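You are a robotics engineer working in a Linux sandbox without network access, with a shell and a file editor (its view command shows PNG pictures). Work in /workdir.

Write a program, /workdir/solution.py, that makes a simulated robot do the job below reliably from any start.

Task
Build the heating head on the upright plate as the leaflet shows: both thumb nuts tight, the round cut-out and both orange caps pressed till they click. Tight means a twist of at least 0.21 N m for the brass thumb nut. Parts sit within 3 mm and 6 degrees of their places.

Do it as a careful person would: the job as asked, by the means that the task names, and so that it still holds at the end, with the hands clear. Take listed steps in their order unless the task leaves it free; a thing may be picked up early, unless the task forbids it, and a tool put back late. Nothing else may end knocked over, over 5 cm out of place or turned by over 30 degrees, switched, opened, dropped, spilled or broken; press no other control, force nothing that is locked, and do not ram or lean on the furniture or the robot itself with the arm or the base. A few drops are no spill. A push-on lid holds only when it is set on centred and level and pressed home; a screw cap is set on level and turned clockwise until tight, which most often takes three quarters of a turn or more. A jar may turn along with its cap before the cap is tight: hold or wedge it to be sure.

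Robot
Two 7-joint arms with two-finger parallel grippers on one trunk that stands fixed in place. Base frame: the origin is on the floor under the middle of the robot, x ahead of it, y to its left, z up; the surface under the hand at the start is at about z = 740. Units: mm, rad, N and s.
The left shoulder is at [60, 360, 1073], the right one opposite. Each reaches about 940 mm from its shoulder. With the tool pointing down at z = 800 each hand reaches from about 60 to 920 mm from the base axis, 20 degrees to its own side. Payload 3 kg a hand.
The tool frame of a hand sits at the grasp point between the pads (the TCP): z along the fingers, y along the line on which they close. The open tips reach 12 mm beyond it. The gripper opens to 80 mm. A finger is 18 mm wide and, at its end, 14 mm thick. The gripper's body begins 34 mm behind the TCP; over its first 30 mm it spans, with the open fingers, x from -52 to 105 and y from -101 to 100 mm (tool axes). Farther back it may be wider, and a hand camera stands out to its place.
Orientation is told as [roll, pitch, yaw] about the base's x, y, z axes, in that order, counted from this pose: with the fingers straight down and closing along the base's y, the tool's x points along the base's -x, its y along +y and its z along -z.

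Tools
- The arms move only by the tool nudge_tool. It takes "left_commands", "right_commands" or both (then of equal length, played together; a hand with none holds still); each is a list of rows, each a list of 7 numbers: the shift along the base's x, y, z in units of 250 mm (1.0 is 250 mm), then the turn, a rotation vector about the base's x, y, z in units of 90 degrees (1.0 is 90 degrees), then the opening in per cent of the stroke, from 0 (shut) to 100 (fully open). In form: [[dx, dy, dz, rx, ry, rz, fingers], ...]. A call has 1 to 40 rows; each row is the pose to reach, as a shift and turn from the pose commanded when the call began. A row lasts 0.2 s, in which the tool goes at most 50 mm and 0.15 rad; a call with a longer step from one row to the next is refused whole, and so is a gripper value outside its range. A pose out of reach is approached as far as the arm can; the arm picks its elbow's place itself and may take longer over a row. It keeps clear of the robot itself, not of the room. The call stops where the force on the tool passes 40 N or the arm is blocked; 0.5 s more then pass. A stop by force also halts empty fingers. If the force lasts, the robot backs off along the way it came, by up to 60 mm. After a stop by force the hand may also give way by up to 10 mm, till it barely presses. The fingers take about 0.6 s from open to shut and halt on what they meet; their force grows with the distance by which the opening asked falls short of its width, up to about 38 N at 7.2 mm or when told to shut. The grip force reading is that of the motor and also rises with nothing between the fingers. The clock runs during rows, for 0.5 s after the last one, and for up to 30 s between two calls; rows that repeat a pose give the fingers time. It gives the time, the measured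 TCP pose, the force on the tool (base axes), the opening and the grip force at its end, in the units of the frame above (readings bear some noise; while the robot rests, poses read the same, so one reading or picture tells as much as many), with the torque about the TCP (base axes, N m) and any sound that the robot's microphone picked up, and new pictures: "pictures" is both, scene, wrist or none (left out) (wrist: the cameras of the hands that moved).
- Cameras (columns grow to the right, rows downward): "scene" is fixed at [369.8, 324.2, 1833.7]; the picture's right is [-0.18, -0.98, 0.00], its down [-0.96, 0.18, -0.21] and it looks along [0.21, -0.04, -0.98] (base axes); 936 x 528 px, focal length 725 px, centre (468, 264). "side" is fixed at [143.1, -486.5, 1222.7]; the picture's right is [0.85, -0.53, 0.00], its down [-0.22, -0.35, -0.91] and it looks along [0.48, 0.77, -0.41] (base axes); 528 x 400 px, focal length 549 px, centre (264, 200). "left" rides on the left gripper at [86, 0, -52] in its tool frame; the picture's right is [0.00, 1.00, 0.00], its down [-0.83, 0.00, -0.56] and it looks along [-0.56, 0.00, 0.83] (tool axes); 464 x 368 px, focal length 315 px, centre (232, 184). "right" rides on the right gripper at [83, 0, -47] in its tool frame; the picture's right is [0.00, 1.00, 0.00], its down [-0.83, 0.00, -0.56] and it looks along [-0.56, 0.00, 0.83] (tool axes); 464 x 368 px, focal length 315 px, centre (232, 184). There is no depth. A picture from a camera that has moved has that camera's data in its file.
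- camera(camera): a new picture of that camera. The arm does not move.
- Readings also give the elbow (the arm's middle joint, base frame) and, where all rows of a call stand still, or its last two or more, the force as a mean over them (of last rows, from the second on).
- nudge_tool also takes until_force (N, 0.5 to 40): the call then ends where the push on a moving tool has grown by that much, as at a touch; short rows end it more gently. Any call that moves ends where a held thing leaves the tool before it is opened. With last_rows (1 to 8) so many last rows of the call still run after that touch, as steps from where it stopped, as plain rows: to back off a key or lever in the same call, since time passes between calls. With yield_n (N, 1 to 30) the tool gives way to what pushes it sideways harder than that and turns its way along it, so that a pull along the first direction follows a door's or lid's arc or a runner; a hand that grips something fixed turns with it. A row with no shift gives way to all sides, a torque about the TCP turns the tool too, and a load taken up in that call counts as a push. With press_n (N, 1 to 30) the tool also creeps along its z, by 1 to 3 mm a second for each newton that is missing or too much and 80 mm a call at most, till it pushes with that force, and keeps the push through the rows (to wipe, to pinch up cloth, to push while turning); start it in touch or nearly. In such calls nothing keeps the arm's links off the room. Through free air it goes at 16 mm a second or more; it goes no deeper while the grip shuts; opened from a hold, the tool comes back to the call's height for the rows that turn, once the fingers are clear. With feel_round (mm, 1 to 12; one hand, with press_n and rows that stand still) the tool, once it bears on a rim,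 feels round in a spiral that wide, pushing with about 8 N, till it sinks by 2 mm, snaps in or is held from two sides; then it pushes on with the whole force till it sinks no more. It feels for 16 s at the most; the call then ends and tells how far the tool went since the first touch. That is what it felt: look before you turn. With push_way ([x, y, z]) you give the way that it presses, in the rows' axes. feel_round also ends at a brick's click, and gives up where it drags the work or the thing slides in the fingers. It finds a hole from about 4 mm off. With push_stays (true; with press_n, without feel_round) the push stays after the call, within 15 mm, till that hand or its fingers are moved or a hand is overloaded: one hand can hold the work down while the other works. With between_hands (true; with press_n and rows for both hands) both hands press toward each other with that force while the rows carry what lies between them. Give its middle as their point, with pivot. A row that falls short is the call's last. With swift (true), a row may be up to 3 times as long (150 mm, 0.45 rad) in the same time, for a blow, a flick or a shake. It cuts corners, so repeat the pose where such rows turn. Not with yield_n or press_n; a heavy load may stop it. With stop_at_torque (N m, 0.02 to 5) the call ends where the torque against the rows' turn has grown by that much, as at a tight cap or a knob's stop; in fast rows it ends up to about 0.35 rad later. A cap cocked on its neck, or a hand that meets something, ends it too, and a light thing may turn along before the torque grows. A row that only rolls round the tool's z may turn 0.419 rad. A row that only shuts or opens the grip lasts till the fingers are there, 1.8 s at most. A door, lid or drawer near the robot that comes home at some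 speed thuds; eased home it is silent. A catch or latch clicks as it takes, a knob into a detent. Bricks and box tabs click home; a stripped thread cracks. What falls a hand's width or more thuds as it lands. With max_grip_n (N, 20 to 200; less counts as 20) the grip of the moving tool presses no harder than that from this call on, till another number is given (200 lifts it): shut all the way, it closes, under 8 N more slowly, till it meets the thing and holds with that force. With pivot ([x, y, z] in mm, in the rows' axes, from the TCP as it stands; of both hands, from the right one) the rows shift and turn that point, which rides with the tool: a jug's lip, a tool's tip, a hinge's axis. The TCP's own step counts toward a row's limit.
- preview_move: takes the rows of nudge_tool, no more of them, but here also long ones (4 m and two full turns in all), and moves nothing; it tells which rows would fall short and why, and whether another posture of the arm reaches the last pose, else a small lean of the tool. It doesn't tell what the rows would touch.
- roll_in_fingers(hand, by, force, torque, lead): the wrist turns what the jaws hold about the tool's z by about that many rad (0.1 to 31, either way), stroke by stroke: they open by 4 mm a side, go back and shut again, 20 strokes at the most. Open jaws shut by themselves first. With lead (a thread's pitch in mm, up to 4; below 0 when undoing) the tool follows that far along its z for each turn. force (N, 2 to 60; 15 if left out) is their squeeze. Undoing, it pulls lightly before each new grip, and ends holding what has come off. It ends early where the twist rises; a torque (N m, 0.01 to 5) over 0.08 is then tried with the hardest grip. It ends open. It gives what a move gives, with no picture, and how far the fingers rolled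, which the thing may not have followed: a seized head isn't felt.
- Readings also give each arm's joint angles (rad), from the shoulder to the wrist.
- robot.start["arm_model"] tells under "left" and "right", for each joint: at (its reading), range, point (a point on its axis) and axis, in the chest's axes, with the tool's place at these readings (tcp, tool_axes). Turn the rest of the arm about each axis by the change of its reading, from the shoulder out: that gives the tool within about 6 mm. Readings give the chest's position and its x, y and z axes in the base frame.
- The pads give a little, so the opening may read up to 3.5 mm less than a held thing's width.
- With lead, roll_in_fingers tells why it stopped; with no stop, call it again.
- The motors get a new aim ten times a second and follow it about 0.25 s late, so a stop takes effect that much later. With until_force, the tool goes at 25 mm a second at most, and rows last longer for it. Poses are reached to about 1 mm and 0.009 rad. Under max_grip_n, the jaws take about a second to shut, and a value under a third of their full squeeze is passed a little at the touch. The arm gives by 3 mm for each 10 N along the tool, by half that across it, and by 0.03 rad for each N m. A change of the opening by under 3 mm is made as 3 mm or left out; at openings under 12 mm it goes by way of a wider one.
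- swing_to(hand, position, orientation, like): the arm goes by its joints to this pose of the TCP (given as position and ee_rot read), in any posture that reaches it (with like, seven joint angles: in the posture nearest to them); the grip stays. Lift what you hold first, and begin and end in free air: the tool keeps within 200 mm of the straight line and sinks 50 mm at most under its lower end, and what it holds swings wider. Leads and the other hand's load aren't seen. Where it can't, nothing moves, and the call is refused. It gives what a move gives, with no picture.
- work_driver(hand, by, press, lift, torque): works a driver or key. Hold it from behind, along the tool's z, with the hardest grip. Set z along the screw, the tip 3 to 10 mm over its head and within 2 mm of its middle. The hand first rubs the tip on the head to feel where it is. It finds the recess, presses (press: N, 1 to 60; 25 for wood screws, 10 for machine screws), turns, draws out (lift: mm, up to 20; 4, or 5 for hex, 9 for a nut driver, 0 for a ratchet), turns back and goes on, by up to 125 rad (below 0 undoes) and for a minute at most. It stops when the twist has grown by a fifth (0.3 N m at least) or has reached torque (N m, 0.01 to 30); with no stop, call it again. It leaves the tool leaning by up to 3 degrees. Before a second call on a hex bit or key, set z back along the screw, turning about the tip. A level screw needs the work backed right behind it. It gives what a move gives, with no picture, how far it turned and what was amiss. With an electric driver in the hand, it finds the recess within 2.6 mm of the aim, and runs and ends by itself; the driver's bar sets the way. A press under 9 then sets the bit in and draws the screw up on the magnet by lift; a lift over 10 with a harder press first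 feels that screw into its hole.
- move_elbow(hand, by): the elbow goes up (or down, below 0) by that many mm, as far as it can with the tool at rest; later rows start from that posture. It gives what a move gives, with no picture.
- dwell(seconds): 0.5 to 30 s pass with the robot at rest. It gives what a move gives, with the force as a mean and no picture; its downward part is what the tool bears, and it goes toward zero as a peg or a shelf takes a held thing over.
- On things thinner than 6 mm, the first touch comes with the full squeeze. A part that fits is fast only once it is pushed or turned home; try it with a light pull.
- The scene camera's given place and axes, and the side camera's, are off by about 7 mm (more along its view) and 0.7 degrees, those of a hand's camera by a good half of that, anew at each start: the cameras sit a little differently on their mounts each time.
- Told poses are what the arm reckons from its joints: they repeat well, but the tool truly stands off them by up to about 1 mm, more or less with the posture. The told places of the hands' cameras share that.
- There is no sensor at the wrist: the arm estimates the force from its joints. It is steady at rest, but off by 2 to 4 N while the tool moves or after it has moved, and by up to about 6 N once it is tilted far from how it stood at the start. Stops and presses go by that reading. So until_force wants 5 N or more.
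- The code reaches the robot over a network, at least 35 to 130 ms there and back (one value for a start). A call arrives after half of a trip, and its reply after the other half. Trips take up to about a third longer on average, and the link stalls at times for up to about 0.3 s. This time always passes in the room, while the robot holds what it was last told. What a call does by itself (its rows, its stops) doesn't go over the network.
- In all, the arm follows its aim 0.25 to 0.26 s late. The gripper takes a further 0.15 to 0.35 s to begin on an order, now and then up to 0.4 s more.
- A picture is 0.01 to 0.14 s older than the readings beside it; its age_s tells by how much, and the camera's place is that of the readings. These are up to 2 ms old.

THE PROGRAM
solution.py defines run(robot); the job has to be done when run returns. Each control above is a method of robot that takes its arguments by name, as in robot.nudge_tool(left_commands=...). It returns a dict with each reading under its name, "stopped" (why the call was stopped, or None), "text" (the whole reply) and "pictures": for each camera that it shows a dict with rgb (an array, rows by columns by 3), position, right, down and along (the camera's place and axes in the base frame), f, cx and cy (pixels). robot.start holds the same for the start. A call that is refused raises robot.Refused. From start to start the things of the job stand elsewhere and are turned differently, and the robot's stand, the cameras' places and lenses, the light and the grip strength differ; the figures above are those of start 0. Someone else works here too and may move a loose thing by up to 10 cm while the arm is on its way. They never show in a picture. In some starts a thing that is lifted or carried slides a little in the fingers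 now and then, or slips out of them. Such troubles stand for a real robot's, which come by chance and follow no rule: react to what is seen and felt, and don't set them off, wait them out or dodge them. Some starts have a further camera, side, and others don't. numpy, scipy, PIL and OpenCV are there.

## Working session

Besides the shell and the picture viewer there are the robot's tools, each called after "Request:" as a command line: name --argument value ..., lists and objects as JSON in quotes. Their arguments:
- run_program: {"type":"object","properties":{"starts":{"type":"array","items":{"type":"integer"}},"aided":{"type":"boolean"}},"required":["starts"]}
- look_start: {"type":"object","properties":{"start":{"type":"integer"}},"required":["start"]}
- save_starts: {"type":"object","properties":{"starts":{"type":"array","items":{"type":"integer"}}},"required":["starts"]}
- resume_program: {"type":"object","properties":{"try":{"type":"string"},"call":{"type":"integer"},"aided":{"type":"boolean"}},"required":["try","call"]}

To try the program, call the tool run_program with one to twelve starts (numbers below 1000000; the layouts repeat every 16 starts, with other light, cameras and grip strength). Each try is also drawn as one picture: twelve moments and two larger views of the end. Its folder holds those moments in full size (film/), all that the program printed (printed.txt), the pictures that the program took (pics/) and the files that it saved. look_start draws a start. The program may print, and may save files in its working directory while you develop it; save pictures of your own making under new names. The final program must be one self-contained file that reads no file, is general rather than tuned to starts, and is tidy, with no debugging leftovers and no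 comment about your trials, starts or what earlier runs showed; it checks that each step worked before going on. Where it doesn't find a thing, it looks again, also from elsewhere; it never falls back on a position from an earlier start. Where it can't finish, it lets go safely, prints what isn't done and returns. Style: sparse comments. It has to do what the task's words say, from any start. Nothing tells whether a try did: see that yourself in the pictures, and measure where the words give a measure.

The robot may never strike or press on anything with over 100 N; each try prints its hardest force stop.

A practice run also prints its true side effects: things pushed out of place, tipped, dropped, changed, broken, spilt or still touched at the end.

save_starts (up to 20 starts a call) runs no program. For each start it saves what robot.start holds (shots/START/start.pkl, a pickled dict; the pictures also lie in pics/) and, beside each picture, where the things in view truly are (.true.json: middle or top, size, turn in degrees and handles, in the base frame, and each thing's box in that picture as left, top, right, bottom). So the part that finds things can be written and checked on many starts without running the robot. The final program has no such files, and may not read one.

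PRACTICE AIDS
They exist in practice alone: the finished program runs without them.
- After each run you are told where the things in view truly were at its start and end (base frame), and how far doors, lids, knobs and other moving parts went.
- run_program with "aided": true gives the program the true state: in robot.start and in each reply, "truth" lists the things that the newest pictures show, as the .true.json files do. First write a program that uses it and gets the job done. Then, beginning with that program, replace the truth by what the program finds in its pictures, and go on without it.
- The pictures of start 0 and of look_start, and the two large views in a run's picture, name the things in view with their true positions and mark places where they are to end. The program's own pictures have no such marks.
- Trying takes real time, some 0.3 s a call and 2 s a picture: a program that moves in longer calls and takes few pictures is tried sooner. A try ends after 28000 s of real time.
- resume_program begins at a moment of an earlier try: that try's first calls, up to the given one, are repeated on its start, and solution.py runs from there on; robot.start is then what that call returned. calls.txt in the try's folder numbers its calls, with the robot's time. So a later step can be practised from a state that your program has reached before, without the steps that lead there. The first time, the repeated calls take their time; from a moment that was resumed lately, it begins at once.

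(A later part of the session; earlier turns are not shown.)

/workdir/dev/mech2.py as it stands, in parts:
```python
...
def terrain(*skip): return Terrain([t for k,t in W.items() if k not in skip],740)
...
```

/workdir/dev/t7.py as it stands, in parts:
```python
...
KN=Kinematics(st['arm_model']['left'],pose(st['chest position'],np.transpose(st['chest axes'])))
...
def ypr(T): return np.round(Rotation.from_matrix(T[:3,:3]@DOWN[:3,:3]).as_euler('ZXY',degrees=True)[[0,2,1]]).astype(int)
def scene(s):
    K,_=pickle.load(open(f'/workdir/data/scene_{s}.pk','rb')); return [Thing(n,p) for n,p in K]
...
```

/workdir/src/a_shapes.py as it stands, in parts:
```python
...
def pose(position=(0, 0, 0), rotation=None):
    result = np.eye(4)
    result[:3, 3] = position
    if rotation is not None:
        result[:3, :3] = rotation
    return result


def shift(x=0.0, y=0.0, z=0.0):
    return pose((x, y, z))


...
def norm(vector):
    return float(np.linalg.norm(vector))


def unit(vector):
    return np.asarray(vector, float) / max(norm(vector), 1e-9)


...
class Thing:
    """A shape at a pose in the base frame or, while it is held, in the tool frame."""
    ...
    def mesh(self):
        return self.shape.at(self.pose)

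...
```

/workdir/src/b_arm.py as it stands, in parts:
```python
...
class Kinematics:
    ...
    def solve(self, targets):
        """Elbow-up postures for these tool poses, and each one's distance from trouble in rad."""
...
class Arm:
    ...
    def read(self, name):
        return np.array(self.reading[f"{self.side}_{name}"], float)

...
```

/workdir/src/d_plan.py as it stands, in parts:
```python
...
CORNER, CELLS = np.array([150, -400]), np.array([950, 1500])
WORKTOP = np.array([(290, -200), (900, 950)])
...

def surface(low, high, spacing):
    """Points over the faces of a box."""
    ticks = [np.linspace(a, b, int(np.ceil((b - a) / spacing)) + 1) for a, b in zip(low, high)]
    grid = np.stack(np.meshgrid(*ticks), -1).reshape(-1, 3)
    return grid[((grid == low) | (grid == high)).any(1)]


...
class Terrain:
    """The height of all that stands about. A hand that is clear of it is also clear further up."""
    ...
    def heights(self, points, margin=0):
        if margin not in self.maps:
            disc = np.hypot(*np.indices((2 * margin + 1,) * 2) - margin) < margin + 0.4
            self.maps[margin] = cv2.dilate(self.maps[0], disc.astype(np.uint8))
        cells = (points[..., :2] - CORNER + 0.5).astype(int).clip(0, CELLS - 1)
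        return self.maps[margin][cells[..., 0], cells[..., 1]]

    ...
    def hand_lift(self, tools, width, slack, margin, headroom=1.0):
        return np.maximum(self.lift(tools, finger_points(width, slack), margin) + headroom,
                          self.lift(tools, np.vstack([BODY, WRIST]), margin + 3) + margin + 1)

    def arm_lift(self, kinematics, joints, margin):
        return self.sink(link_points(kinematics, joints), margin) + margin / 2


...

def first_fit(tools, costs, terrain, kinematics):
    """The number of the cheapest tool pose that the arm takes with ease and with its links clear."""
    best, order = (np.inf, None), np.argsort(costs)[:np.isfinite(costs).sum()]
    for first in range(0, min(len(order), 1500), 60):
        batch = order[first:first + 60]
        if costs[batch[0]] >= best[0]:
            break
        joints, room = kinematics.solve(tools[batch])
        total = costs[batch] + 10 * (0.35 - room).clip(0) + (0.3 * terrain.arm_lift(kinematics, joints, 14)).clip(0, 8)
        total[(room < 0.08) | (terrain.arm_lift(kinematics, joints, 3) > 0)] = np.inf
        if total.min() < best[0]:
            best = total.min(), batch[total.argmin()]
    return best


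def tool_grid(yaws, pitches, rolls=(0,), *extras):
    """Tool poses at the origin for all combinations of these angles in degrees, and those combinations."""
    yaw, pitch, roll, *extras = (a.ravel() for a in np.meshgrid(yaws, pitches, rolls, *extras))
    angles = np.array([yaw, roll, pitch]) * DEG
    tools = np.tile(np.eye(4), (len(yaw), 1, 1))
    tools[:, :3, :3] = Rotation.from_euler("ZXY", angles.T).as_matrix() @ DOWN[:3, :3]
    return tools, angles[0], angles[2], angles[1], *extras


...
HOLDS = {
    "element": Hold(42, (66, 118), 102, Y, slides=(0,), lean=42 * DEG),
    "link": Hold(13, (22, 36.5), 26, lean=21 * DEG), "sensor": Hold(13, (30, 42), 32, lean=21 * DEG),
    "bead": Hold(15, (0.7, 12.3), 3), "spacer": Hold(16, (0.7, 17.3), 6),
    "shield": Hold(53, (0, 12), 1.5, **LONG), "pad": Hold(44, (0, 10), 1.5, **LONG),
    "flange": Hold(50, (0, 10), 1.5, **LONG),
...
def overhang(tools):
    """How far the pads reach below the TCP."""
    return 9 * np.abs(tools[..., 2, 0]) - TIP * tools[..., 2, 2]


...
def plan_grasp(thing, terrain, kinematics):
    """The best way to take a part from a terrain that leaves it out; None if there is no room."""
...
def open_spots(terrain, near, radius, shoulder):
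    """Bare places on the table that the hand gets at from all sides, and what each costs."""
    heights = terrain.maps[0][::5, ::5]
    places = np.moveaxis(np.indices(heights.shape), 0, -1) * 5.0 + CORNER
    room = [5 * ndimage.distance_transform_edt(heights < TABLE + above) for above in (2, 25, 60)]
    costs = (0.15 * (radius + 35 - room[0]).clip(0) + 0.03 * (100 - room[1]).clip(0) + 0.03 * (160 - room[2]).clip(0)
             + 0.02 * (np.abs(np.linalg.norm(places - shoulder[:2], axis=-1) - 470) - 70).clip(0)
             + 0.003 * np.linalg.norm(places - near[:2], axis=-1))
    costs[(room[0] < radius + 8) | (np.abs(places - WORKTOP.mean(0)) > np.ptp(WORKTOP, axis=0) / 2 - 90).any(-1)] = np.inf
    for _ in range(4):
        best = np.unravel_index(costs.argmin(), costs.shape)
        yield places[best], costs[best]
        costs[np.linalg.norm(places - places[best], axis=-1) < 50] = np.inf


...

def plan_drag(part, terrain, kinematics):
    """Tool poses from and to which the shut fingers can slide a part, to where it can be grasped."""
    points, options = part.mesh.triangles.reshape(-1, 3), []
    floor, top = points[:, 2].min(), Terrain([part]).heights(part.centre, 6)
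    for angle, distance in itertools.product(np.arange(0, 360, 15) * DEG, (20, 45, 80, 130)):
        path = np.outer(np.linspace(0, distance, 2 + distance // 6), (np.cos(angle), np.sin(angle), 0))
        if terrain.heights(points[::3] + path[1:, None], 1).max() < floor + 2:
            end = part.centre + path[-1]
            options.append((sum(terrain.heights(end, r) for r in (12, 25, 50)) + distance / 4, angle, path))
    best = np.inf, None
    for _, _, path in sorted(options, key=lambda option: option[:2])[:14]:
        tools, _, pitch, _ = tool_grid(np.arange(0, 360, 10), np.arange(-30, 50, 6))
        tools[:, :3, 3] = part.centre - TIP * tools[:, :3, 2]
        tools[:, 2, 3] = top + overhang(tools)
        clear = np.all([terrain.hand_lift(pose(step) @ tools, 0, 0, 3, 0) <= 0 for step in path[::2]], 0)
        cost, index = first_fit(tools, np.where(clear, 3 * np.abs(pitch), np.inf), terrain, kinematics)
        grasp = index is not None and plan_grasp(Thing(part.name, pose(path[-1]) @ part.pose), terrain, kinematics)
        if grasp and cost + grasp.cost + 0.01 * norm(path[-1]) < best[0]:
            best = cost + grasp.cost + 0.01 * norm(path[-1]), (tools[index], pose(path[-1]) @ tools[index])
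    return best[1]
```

```bash
cd /workdir && python3 - <<'E'
s=open('src/d_plan.py').read()
a=s.index('def plan_drag')
s=s[:a]+'''def plan_drag(part, terrain, kinematics):
    """Tool poses from and to which the shut fingers can slide a part, to where it can be grasped."""
    points, paths = part.mesh.triangles.reshape(-1, 3), []
    floor, top = points[:, 2].min(), Terrain([part]).heights(part.centre, 6)
    for angle, distance in itertools.product(np.arange(0, 360, 15) * DEG, (25, 50, 90, 140)):
        path = np.outer(np.linspace(0, distance, 2 + distance // 6), (np.cos(angle), np.sin(angle), 0))
        if (terrain.heights(points[::3] + path[1:, None], 4 * (distance > 25)).max() < floor + 2
                and on_worktop(part.centre + path[-1], 30)):
            paths.append(path)
    tall = np.argwhere(terrain.maps[0][::5, ::5] > floor + 25) * 5 + CORNER
    paths.sort(key=lambda p: norm(p[-1]) / 8 - np.linalg.norm(tall - (part.centre + p[-1])[:2], axis=1).min(initial=130))
    tools, _, pitch, _ = tool_grid(np.arange(0, 360, 10), np.arange(-30, 50, 6))
    tools[:, :3, 3] = part.centre - TIP * tools[:, :3, 2]
    tools[:, 2, 3] = top + overhang(tools)
    free = terrain.hand_lift(tools, 0, 0, 2, 0) <= 0
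    tools, costs, best = tools[free], 3 * np.abs(pitch[free]), (np.inf, None)
    for path in paths[:20 * free.any()]:
        clear = np.all([terrain.hand_lift(pose(step) @ tools, 0, 0, 2, 0) <= 0 for step in path[1::2]], 0)
        reachable = kinematics.solve(pose(path[-1]) @ tools)[1] > 0.1
        cost, index = first_fit(tools, np.where(clear & reachable, costs, np.inf), terrain, kinematics)
        grasp = index is not None and plan_grasp(Thing(part.name, pose(path[-1]) @ part.pose), terrain, kinematics)
        if grasp and cost + grasp.cost + 0.01 * norm(path[-1]) < best[0]:
            best = cost + grasp.cost + 0.01 * norm(path[-1]), (tools[index], pose(path[-1]) @ tools[index])
    return best[1]
'''
s=s.replace('''    costs[(room[0] < radius + 8) | (np.abs(places - WORKTOP.mean(0)) > np.ptp(WORKTOP, axis=0) / 2 - 90).any(-1)] = np.inf
''','''    costs[(room[0] < radius + 8) | ~on_worktop(places, 90)] = np.inf
''')
s=s.replace('''def surface(low''','''def on_worktop(points, margin):
    return ((points[..., :2] > WORKTOP[0] + margin) & (points[..., :2] < WORKTOP[1] - margin)).all(-1)


def surface(low''',1)
open('src/d_plan.py','w').write(s)
E
cd dev; python3 t7.py "[24]"; tail -1 n2.log
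```

```text
24 8s flange:NONE[804 414 746] tag:15.7[-157    0  -12]loose nut:4.7[-174   40    0]rp40 cutout:13.5[ 16 -30   0]loose cap:12.1[-7  0  0]loose
0.24 step 7281 loss 0.1629 0.0745
```

```bash
cd /workdir/dev; cat > t8.py <<'E'
from t7 import *
K=scene(24); part=[t for t in K if t.name=='flange'][0]; P=[t for t in K if t.name=='stand'][0].pose@shift(z=PLATE_HEIGHT)
[t for t in K if t.name=='element'][0].pose=P@shift(z=-61)
terrain=Terrain([o for o in K if o is not part])
tools, _, pitch, _ = tool_grid(np.arange(0, 360, 10), np.arange(-30, 50, 6))
tools[:, :3, 3] = part.centre - TIP * tools[:, :3, 2]
tools[:, 2, 3] = 750 + overhang(tools)
L=terrain.hand_lift(tools, 0, 0, 2, 0)
for i in np.flatnonzero(L<=0):
    J,r=KN.solve(tools[i]); print(ypr(tools[i]),round(L[i]),r,terrain.arm_lift(KN,J,3),[ round(terrain.hand_lift(shift(*d)@tools[i][None],0,0,2,0)[0]) for d in((0,-40),(0,-80),(-20,-77),(0,-140),(0,80),(0,140))])
for d in((0,-90),(0,-140),(-23,-87),(0,90),(0,140),(-23,87),(-36,135)):
    g=plan_grasp(Thing(part.name, shift(*d) @ part.pose), terrain, KN); print(d,g and (round(g.cost,1),ypr(g.tool)))
E
python3 t8.py
```

```text
[150   6   0] -10 [-1.] [-2.17] [-10, -10, 27, -10, -3, 7]
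[160   6   0] -6 [0.03] [-1.79] [-10, -10, 43, -10, 8, 18]
[-150    6    0] -6 [0.73] [3.98] [-10, -10, 62, -10, 8, 18]
[160  12   0] -10 [-1.] [8.84] [-10, -10, 81, -10, -10, -3]
[170  12   0] -10 [0.17] [10.53] [-10, -10, 63, -10, -9, 1]
[180  12   0] -10 [0.41] [11.46] [-10, -10, 63, -10, -9, 1]
[-170   12    0] -10 [0.64] [-0.65] [-10, -10, 80, -10, -9, 1]
[-160   12    0] -10 [0.65] [-3.77] [-10, -10, 85, -10, -8, 2]
[ 0 18  0] -7 [-1.] [-110.09] [-10, -10, 70, -10, 6, 17]
[10 18  0] -6 [-1.] [-73.01] [-10, -10, 22, -10, 7, 17]
[20 18  0] -4 [-1.] [-89.95] [-10, -10, 20, -10, 9, 19]
[30 18  0] -6 [-1.] [-103.26] [-10, -10, -10, -10, 8, 18]
[-20  18   0] -4 [-1.] [-74.22] [-10, -10, 69, -10, 10, 18]
[-10  18   0] -4 [-1.] [-64.54] [-10, -10, 70, -10, 10, 20]
(0, -90) (np.float64(18.0), array([-81,   0,   7]))
(0, -140) (np.float64(10.3), array([-81,   0,   7]))
(-23, -87) (np.float64(6.1), array([-89,  10,   0]))
(0, 90) None
(0, 140) None
(-23, 87) (np.float64(8.3), array([-89,   0,   7]))
(-36, 135) (np.float64(4.7), array([-89,   0,   7]))
```

```bash
cd /workdir && python3 - <<'E'
s=open('src/d_plan.py').read()
s=s.replace('''    floor, top = points[:, 2].min(), Terrain([part]).heights(part.centre, 6)
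''','''    floor, slides = points[:, 2].min(), (0, -55, 55) if HOLDS[part.name].across is X else (0,)
''')
s=s.replace('''    tools, _, pitch, _ = tool_grid(np.arange(0, 360, 10), np.arange(-30, 50, 6))
    tools[:, :3, 3] = part.centre - TIP * tools[:, :3, 2]
    tools[:, 2, 3] = top + overhang(tools)
    free = terrain.hand_lift(tools, 0, 0, 2, 0) <= 0
    tools, costs, best = tools[free], 3 * np.abs(pitch[free]), (np.inf, None)
    for path in paths[:20 * free.any()]:
        clear = np.all([terrain.hand_lift(pose(step) @ tools, 0, 0, 2, 0) <= 0 for step in path[1::2]], 0)
        reachable = kinematics.solve(pose(path[-1]) @ tools)[1] > 0.1
        cost, index = first_fit(tools, np.where(clear & reachable, costs, np.inf), terrain, kinematics)
        grasp = index is not None and plan_grasp(Thing(part.name, pose(path[-1]) @ part.pose), terrain, kinematics)
        if grasp and cost + grasp.cost + 0.01 * norm(path[-1]) < best[0]:
            best = cost + grasp.cost + 0.01 * norm(path[-1]), (tools[index], pose(path[-1]) @ tools[index])
    return best[1]
''','''    tools, _, pitch, roll, slide = tool_grid(np.arange(0, 360, 15), np.arange(-28, 50, 7), (0, -10, 10), slides)
    spots = part.centre + np.outer(slide, part.pose[:3, 1])
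    tools[:, :3, 3] = spots - TIP * tools[:, :3, 2]
    tools[:, 2, 3] = Terrain([part]).heights(spots, 8) + overhang(tools)
    costs = 3 * np.abs(pitch) + 5 * np.abs(roll) + strain(tools, terrain, kinematics)
    costs[terrain.hand_lift(tools, 0, 0, 2, 0) > 0] = np.inf
    chosen, best = np.argsort(costs)[:60], (np.inf, None)
    for path in paths[:30 * np.isfinite(costs).any()]:
        along = np.array([pose(step) @ tools[chosen] for step in path[::-3]]).reshape(-1, 4, 4)
        worst = np.where(terrain.hand_lift(along, 0, 0, 2, 0) > 0, np.inf, strain(along, terrain, kinematics))
        total = costs[chosen] + worst.reshape(-1, len(chosen)).max(0) + 0.01 * norm(path[-1])
        total += 0.02 * np.abs(slide[chosen]) * (2 - np.sign(slide[chosen]) * (unit(path[-1]) @ part.pose[:3, 1]))
        moved, tool = Thing(part.name, pose(path[-1]) @ part.pose), tools[chosen[total.argmin()]]
        grasp = total.min() < best[0] and plan_grasp(moved, terrain, kinematics)
        if grasp and total.min() + grasp.cost < best[0]:
            best = total.min() + grasp.cost, (tool, pose(path[-1]) @ tool)
    return best[1]
''')
a=s.index('def first_fit'); b=s.index('def tool_grid')
s=s[:a]+'''def strain(tools, terrain, kinematics):
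    """What tool poses cost by bringing the arm near its limits or its links near things."""
    joints, room = kinematics.solve(tools)
    costs = 10 * (0.35 - room).clip(0) + (0.3 * terrain.arm_lift(kinematics, joints, 14)).clip(0, 8)
    return np.where((room < 0.08) | (terrain.arm_lift(kinematics, joints, 3) > 0), np.inf, costs)


def first_fit(tools, costs, terrain, kinematics):
    """The least cost, the arm's strain included, and the number of the tool pose that has it."""
    best, order = (np.inf, None), np.argsort(costs)[:np.isfinite(costs).sum()]
    for first in range(0, min(len(order), 1500), 60):
        batch = order[first:first + 60]
        if costs[batch[0]] >= best[0]:
            break
        total = costs[batch] + strain(tools[batch], terrain, kinematics)
        if total.min() < best[0]:
            best = total.min(), batch[total.argmin()]
    return best


'''+s[b:]
open('src/d_plan.py','w').write(s)
E
cd dev; /usr/bin/time -v python3 t7.py "[24]" 2>&1 | egrep "^24|Maximum res|Error|line"; tail -1 n2.log
```

```text
bash: line 200: /usr/bin/time: No such file or directory
0.24 step 7281 loss 0.1629 0.0745
```

```bash
cd /workdir; ls; ls src dev; tail -5 dev/n2.log; wc -l src/*.py
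```

```text
data
dev
lib0.py
mont.py
pics
runs
shots
solution.py
src
start0
v
dev:
S.py
__pycache__
ba.py
build.py
dims.py
geo.py
harness.py
lab_survey.py
leaflet.png
lg
lib.py
mech.py
mech2.py
n1.pkl
n2.log
n2.pkl
net.py
ovl.py
pv.py
reallab.py
seg.py
show.py
synth.py
t0.002.pkl
t0.003.pkl
t0.006.pkl
t0.008.pkl
t1.py
t2.py
t3.py
t4.py
t5.py
t6.py
t7.py
t8.py
tex.py
topmap.py
weights.txt

src:
a_shapes.py
b_arm.py
c_sight.py
d_plan.py
e_scene.py
0.08 step 2672 loss 0.1679 0.0776
0.12 step 4018 loss 0.1645 0.0811
0.16 step 5205 loss 0.1625 0.0800
0.20 step 6203 loss 0.1694 0.0774
0.24 step 7281 loss 0.1629 0.0745
  336 src/a_shapes.py
  133 src/b_arm.py
  257 src/c_sight.py
  355 src/d_plan.py
  138 src/e_scene.py
 1219 total
```

```bash
cd /workdir; cat src/a_shapes.py
```

```text
"""Builds the heating head on the upright plate with the left arm.

A small segmentation network labels the hand camera's pictures, shape models are fitted to
those labels, and each part is picked and placed along collision-checked moves.
Units are mm, rad and N; a pose is a 4x4 matrix in the base frame.
"""
import base64
import io
import itertools
import lzma
from dataclasses import dataclass
from functools import cache, cached_property, partial

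import cv2
import numpy as np
from scipy import ndimage
from scipy.spatial.transform import Rotation
from scipy.special import softmax

cv2.setNumThreads(1)

# ---------------------------------------------------------------- poses

X, Y, Z = np.eye(3)
DEG = np.pi / 180


def pose(position=(0, 0, 0), rotation=None):
    result = np.eye(4)
    result[:3, 3] = position
    if rotation is not None:
        result[:3, :3] = rotation
    return result


def shift(x=0.0, y=0.0, z=0.0):
    return pose((x, y, z))


def spin(vector):
    return cv2.Rodrigues(np.asarray(vector, float))[0]


def turn(axis, angle):
    return pose(rotation=spin(np.multiply(axis, angle)))


def rotvec(matrix):
    return Rotation.from_matrix(matrix[:3, :3]).as_rotvec()


def inverse(frame):
    back = frame[:3, :3].T
    return pose(-back @ frame[:3, 3], back)


def apply(frame, points):
    return np.asarray(points) @ frame[:3, :3].T + frame[:3, 3]


def norm(vector):
    return float(np.linalg.norm(vector))


def unit(vector):
    return np.asarray(vector, float) / max(norm(vector), 1e-9)


def angle_between(a, b):
    return float(np.arccos(np.clip(unit(a) @ unit(b), -1, 1)))


def wrap(angle):
    return (angle + np.pi) % (2 * np.pi) - np.pi


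def heading(vector):
    return float(np.arctan2(vector[1], vector[0]))


# ---------------------------------------------------------------- shapes

CLASSES = ("background rubber base plate rod wood tube link sensor bead spacer shield pad "
           "flange tag washer nut cutout bush cap leaflet clutter").split()
SIDE, FACE, MARK = range(3)
TABLE, PLATE_HEIGHT, STUD, WELL, PIN = 740.0, 113.7, 56.0, 37.0, 19.0
EITHER_WAY_UP = ("bead", "spacer", "washer", "pad")


class Mesh:
    """Triangles, each labelled with a class and with the kind of surface that it is."""

    def __init__(self, triangles, labels):
        self.triangles = np.asarray(triangles, float).reshape(-1, 3, 3)
        self.labels = np.broadcast_to(labels, len(self.triangles))

    @cached_property
    def corners(self):
        """The corners of the box round it."""
        return np.array(list(itertools.product(*zip(self.triangles.min((0, 1)), self.triangles.max((0, 1))))))

    @cached_property
    def radius(self):
        return norm(np.ptp(self.corners, axis=0)[:2]) / 2

    @cached_property
    def samples(self):
        """Some points spread evenly over it, and their classes."""
        points = (np.array([(6, 1, 1), (1, 6, 1), (1, 1, 6)]) / 8 @ self.triangles).reshape(-1, 3)
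        chosen, distances = [0], np.full(len(points), np.inf)
        while len(chosen) < 50:
            distances = np.minimum(distances, np.linalg.norm(points - points[chosen[-1]], axis=1))
            chosen.append(distances.argmax())
        return points[chosen], self.labels[np.array(chosen) // 3] // 3

    def __add__(self, other):
        return join([self, other])

    def at(self, frame):
        return Mesh(apply(frame, self.triangles), self.labels)


def join(meshes):
    return Mesh(np.concatenate([m.triangles for m in meshes]), np.concatenate([m.labels for m in meshes]))


def label(name, kind):
    return CLASSES.index(name) * 3 + kind


def band(lower, upper, name, kind):
    """The surface between two closed loops that run counterclockwise about z."""
    lower_next, upper_next = np.roll(lower, -1, 0), np.roll(upper, -1, 0)
    triangles = np.concatenate([np.stack([lower, lower_next, upper_next], 1),
                                np.stack([lower, upper_next, upper], 1)])
    area = np.cross(triangles[:, 1] - triangles[:, 0], triangles[:, 2] - triangles[:, 0])
    return Mesh(triangles[np.abs(area).sum(1) > 1e-6], label(name, kind))


def loop(outline, z):
    return np.column_stack([outline, np.full(len(outline), z)])


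def circle(radius, count=24):
    angles = np.arange(count) * 2 * np.pi / count
    return np.column_stack([np.cos(angles), np.sin(angles)]) * radius * (1.006 if count == 24 else 1)


def rectangle(x, y, corner=0.0):
    signs = np.array([(1, 1), (-1, 1), (-1, -1), (1, -1)])
    if not corner:
        return signs * (x, y)
    angles = (np.arange(4)[:, None] + np.linspace(0, 1, 5)) * np.pi / 2
    arcs = np.stack([np.cos(angles), np.sin(angles)], -1) * corner
    return (arcs + signs[:, None] * (x - corner, y - corner)).reshape(-1, 2)


def lid(outline, z, name, kind, up=True):
    rim, centre = loop(outline, z), loop(outline * 0 + outline.mean(0), z)
    return band(rim, centre, name, kind) if up else band(centre, rim, name, kind)


def prism(outline, low, high, name, ends=FACE):
    return (band(loop(outline, low), loop(outline, high), name, SIDE)
            + lid(outline, high, name, ends) + lid(outline, low, name, ends, False))


def lathe(name, profile, marks=(), count=24):
    """A turned shape from (radius, z) points; marks are the numbers of its marked segments."""
    return join([band(loop(circle(r0, count), z0), loop(circle(r1, count), z1), name,
                      MARK if i in marks else FACE if z0 == z1 else SIDE)
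                 for i, ((r0, z0), (r1, z1)) in enumerate(zip(profile, profile[1:]))])


def sleeve(name, radius, height, bore, chamfer):
    return lathe(name, [(0, 0), (bore, 0), (radius - chamfer, 0), (radius, chamfer), (radius, height - chamfer),
                        (radius - chamfer, height), (bore, height), (0, height)], (0, 6))


def openings(name, holes, low, high):
    return join([lid(circle(radius) + (0, y), z, name, MARK, up)
                 for y, radius in holes for z, up in ((high + 0.05, True), (low - 0.05, False)) if np.isfinite(z)])


def four_holes(outer, inner):
    return [(-STUD, outer), (-PIN, inner), (PIN, inner), (STUD, outer)]


def rod(radius, low, high, tip):
    return lathe("rod", [(radius, low), (radius, high - tip), (radius - 0.5 * tip, high), (0, high + 0.01)], count=12)


def element_mesh():
    angles = np.linspace(0, np.pi, 9)
    spokes = np.column_stack([0 * angles, -np.cos(angles), -np.sin(angles)])
    spokes = np.vstack([spokes[:1], spokes, spokes[-1:]])
    centres = spokes * PIN + (0, 0, PIN + 4)
    centres[[0, -1], 2] = 64
    section = circle(3.95, 12)
    rings = [c + section[:, :1] * X - section[:, 1:] * s for c, s in zip(centres, spokes)]
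    pieces = [band(b, a, "tube", SIDE) for a, b in zip(rings, rings[1:])]
    for y in (-PIN, PIN):
        pieces += [lid(section + (0, y), 64, "tube", SIDE), rod(2, 64, 120, 2).at(shift(y=y))]
    return join(pieces)


def tag_mesh():
    ring = circle(8)
    blade = np.vstack([ring[18:], ring[:7], [(-19, 8), (-19, -8)]])
    return (prism(blade, 0, 1.8, "tag") + openings("tag", [(0, 3.4)], 0, 1.8)
            + prism(rectangle(5, 6, 2.5), -38, -19, "tag", SIDE).at(shift(z=5) @ turn(Y, 90 * DEG)))


def plate_mesh():
    """The origin lies in the middle of the top; the red dot faces -x and lies towards +y."""
    dot = lid(circle(7), 0, "plate", MARK).at(shift(-11.05, WELL, -14) @ turn(Y, -90 * DEG))
    return join([prism(rectangle(11, 70), -74, 0, "plate"), dot,
                 openings("plate", [(-WELL, 3.5), (WELL, 4)], -np.inf, 0),
                 lid(rectangle(4.5, 23.5, 3), 0.05, "plate", MARK),
                 rod(2.95, 0, 48, 1.2).at(shift(y=STUD)), rod(2.95, 0, 48, 1.2).at(shift(y=-STUD))])


def holder_mesh():
    return prism(rectangle(21.5, 80.5), 10, 40, "plate") + prism(rectangle(45, 95), 0, 10, "base")


def board_mesh():
    pieces = [prism(rectangle(48, 84), 0, 8, "wood"), prism(rectangle(4, 5) + (8, 50), 8, 16, "wood", SIDE)]
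    pieces += [prism(circle(2, 8) + (-28, y), 8, 13, "rod", SIDE) for y in (-66, -22, 22, 66)]
    for y in (-50, 50):
        pieces += [prism(circle(5, 12) + (26, y), 8, 16, "wood", SIDE),
                   prism(circle(2, 8) + (26, y), 16, 21, "rod", SIDE)]
    return join(pieces)


def rack_mesh():
    holes = openings("wood", [(-62, 4.8), (-22, 4.8), (22, 3.8), (62, 3.4)], -np.inf, 34).at(shift(-28))
    return prism(rectangle(48, 80), 0, 34, "wood") + holes + lid(rectangle(4.7, 24) + (30, 0), 34.05, "wood", MARK)


MESHES = {
    "plate": plate_mesh(), "holder": holder_mesh(), "rack": rack_mesh(), "board": board_mesh(),
    "leaflet": prism(rectangle(148.5, 210), -3, 0, "leaflet", SIDE).at(shift(z=5) @ turn(Y, -60 * DEG) @ shift(148.5)),
    "element": element_mesh(), "tag": tag_mesh(),
    "link": lathe("link", [(0, 0), (2.7, 0.01), (3.5, 0.8), (3.5, 22), (6.5, 22.01), (6.5, 36.2), (5.7, 37), (0, 37)]),
    "sensor": lathe("sensor", [(0, 0), (2.2, 0.01), (3, 1), (3, 30)])
    + lathe("sensor", [(0, 30), (6.7, 30.01), (6.7, 41.7), (5.7, 42.5), (0, 42.51)], count=6)
    + lathe("sensor", [(3.9, 42.5), (3.9, 45.3), (3.3, 46), (0, 46)], (0, 1, 2)),
    "bead": sleeve("bead", 7.5, 13, 3.4, 0.7),
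    "spacer": sleeve("spacer", 8, 18, 4.4, 0.7),
    "washer": sleeve("washer", 7.9, 1.8, 3.4, 0.2),
    "nut": lathe("nut", [(0, 0), (3.7, 0), (7, 0), (7, 5), (13.3, 5), (14, 5.7), (14, 14.3), (13.3, 15),
                         (3.7, 15), (0, 15)], (0, 8)),
    "cutout": lathe("cutout", [(0, 0), (7.2, 0), (8, 0.8), (8, 6), (8, 16.1), (7.3, 16.8), (2.5, 16.8), (2.5, 19.8),
                               (0, 19.81)], (0, 1, 2)),
    "bush": lathe("bush", [(0, 0), (3, 0), (4.5, 0), (4.5, 8), (7.5, 8), (7.5, 18.3), (6.8, 19), (3.4, 19),
                           (0, 19)], (0, 7)),
    "cap": lathe("cap", [(0, 0), (3.2, 0), (6.5, 0), (6.5, 14), (4.7, 16), (0, 16)], (0,)),
    "shield": prism(rectangle(26.5, 74), 10, 12, "shield") + openings("shield", four_holes(3.5, 5.4), 10, 12)
    + join([prism(rectangle(1, 74) + (x, 0), 0, 10, "shield", SIDE) for x in (-25.5, 25.5)]),
    "pad": prism(rectangle(22, 72, 3), 0, 10, "pad") + openings("pad", four_holes(3.5, 5.4), 0, 10),
    "flange": prism(rectangle(25, 74, 6), 0, 10, "flange") + openings("flange", four_holes(3.5, 5.4), 0, 10)
    + openings("flange", [(0, 8.4)], -np.inf, 10)
    + join([prism(rectangle(21, 1) + (0, y), 10, 13, "flange", SIDE) for y in (-66.5, -45.5, 45.5, 66.5)]),
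}
MESHES["stand"] = MESHES["holder"] + MESHES["plate"].at(shift(z=PLATE_HEIGHT))


def finger_mesh():
    """The finger on the +y side of the tool frame, with the jaws shut."""
    outline = rectangle(8.4, 8) + (0, -2.3)
    end = prism(outline, 0.2, 9.6, "rubber", SIDE) + prism(outline, 9.6, 14, "background", SIDE)
    knee, root = rectangle(8.4, 3.65) + (0, 11.85), rectangle(10.5, 5) + (0, 22.7)
    return end.at(turn(X, -90 * DEG)) + band(loop(root, -26), loop(knee, -5.7), "background", SIDE)


FINGER = finger_mesh()


def fingers(width):
    one = FINGER.at(shift(y=width / 2))
    return one + one.at(turn(Z, np.pi))


class Thing:
    """A shape at a pose in the base frame or, while it is held, in the tool frame."""

    def __init__(self, name, frame, held=False, shape=None):
        self.name, self.pose, self.held, self.shape = name, frame, held, shape or MESHES[name]
        self.score, self.shunned, self.gripped, self.firm = 0.0, [], 0.0, False

    @property
    def mesh(self):
        return self.shape.at(self.pose)

    @property
    def centre(self):
        return apply(self.pose, self.shape.corners.mean(0))

    def move(self, twist):
        """Shifts it by the first three numbers and turns it about its centre by the last three."""
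        self.pose = pose(self.centre + twist[:3], spin(twist[3:])) @ pose(-self.centre) @ self.pose


def expand(counts):
    """For runs of the given lengths: each item's run and its place in that run."""
    owner = np.repeat(np.arange(len(counts)), counts)
    return owner, np.arange(len(owner)) - (np.cumsum(counts) - counts)[owner]


def rasterize(triangles, focal, centre, size):
    """Per pixel, the number of the nearest triangle (-1 for none) and its inverse depth."""
    width, height = size
    u, v, w = (triangles @ np.array([[focal, 0, 0], [0, focal, 0], [*centre, 1]])).T
    ahead, rows = w.min(0) > 1, v / np.maximum(w, 1)
    top = np.where(ahead, np.ceil(rows.min(0)), 0).clip(0, height)
    bottom = np.where(ahead, np.floor(rows.max(0)), height).clip(-1, height - 1)
    ids = np.flatnonzero((bottom >= top) & (w.max(0) > 1) & (u.max(0) >= 0) & ((u - width * w).min(0) < 0))
    u, v, w = u[:, ids], v[:, ids], w[:, ids]
    i, j = [2, 0, 1], [1, 2, 0]
    a, b, c = v[i] * w[j] - w[i] * v[j], w[i] * u[j] - u[i] * w[j], u[i] * v[j] - v[i] * u[j]
    volume = (c * w).sum(0)
    owner, row = expand(np.where(volume > 1e-3, bottom[ids] - top[ids] + 1, 0).astype(int))
    y = top[ids][owner] + row
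    slope, offset = np.where(a == 0, 1e-12, a)[:, owner], b[:, owner] * y + c[:, owner]
    cut = -offset / slope
    left = np.ceil(np.where(slope > 0, cut, 0).max(0) - 1e-6).clip(0, width)
    right = np.floor(np.where(slope < 0, cut, width).min(0) + 1e-6).clip(-1, width - 1)
    step = slope.sum(0) / volume[owner] * 2.0 ** 30
    first = step * left + offset.sum(0) / volume[owner] * 2.0 ** 30
    span, column = expand((right - left + 1).clip(0).astype(int))
    keys = (first[span] + step[span] * column).astype(np.int64) << 20 | (ids[owner] + 1)[span]
    buffer = np.zeros(width * height, np.int64)
    np.maximum.at(buffer, (y * width + left).astype(int)[span] + column, keys)
    buffer = buffer.reshape(height, width)
    return (buffer & 0xFFFFF) - 1, (buffer >> 20) / 2.0 ** 30
```

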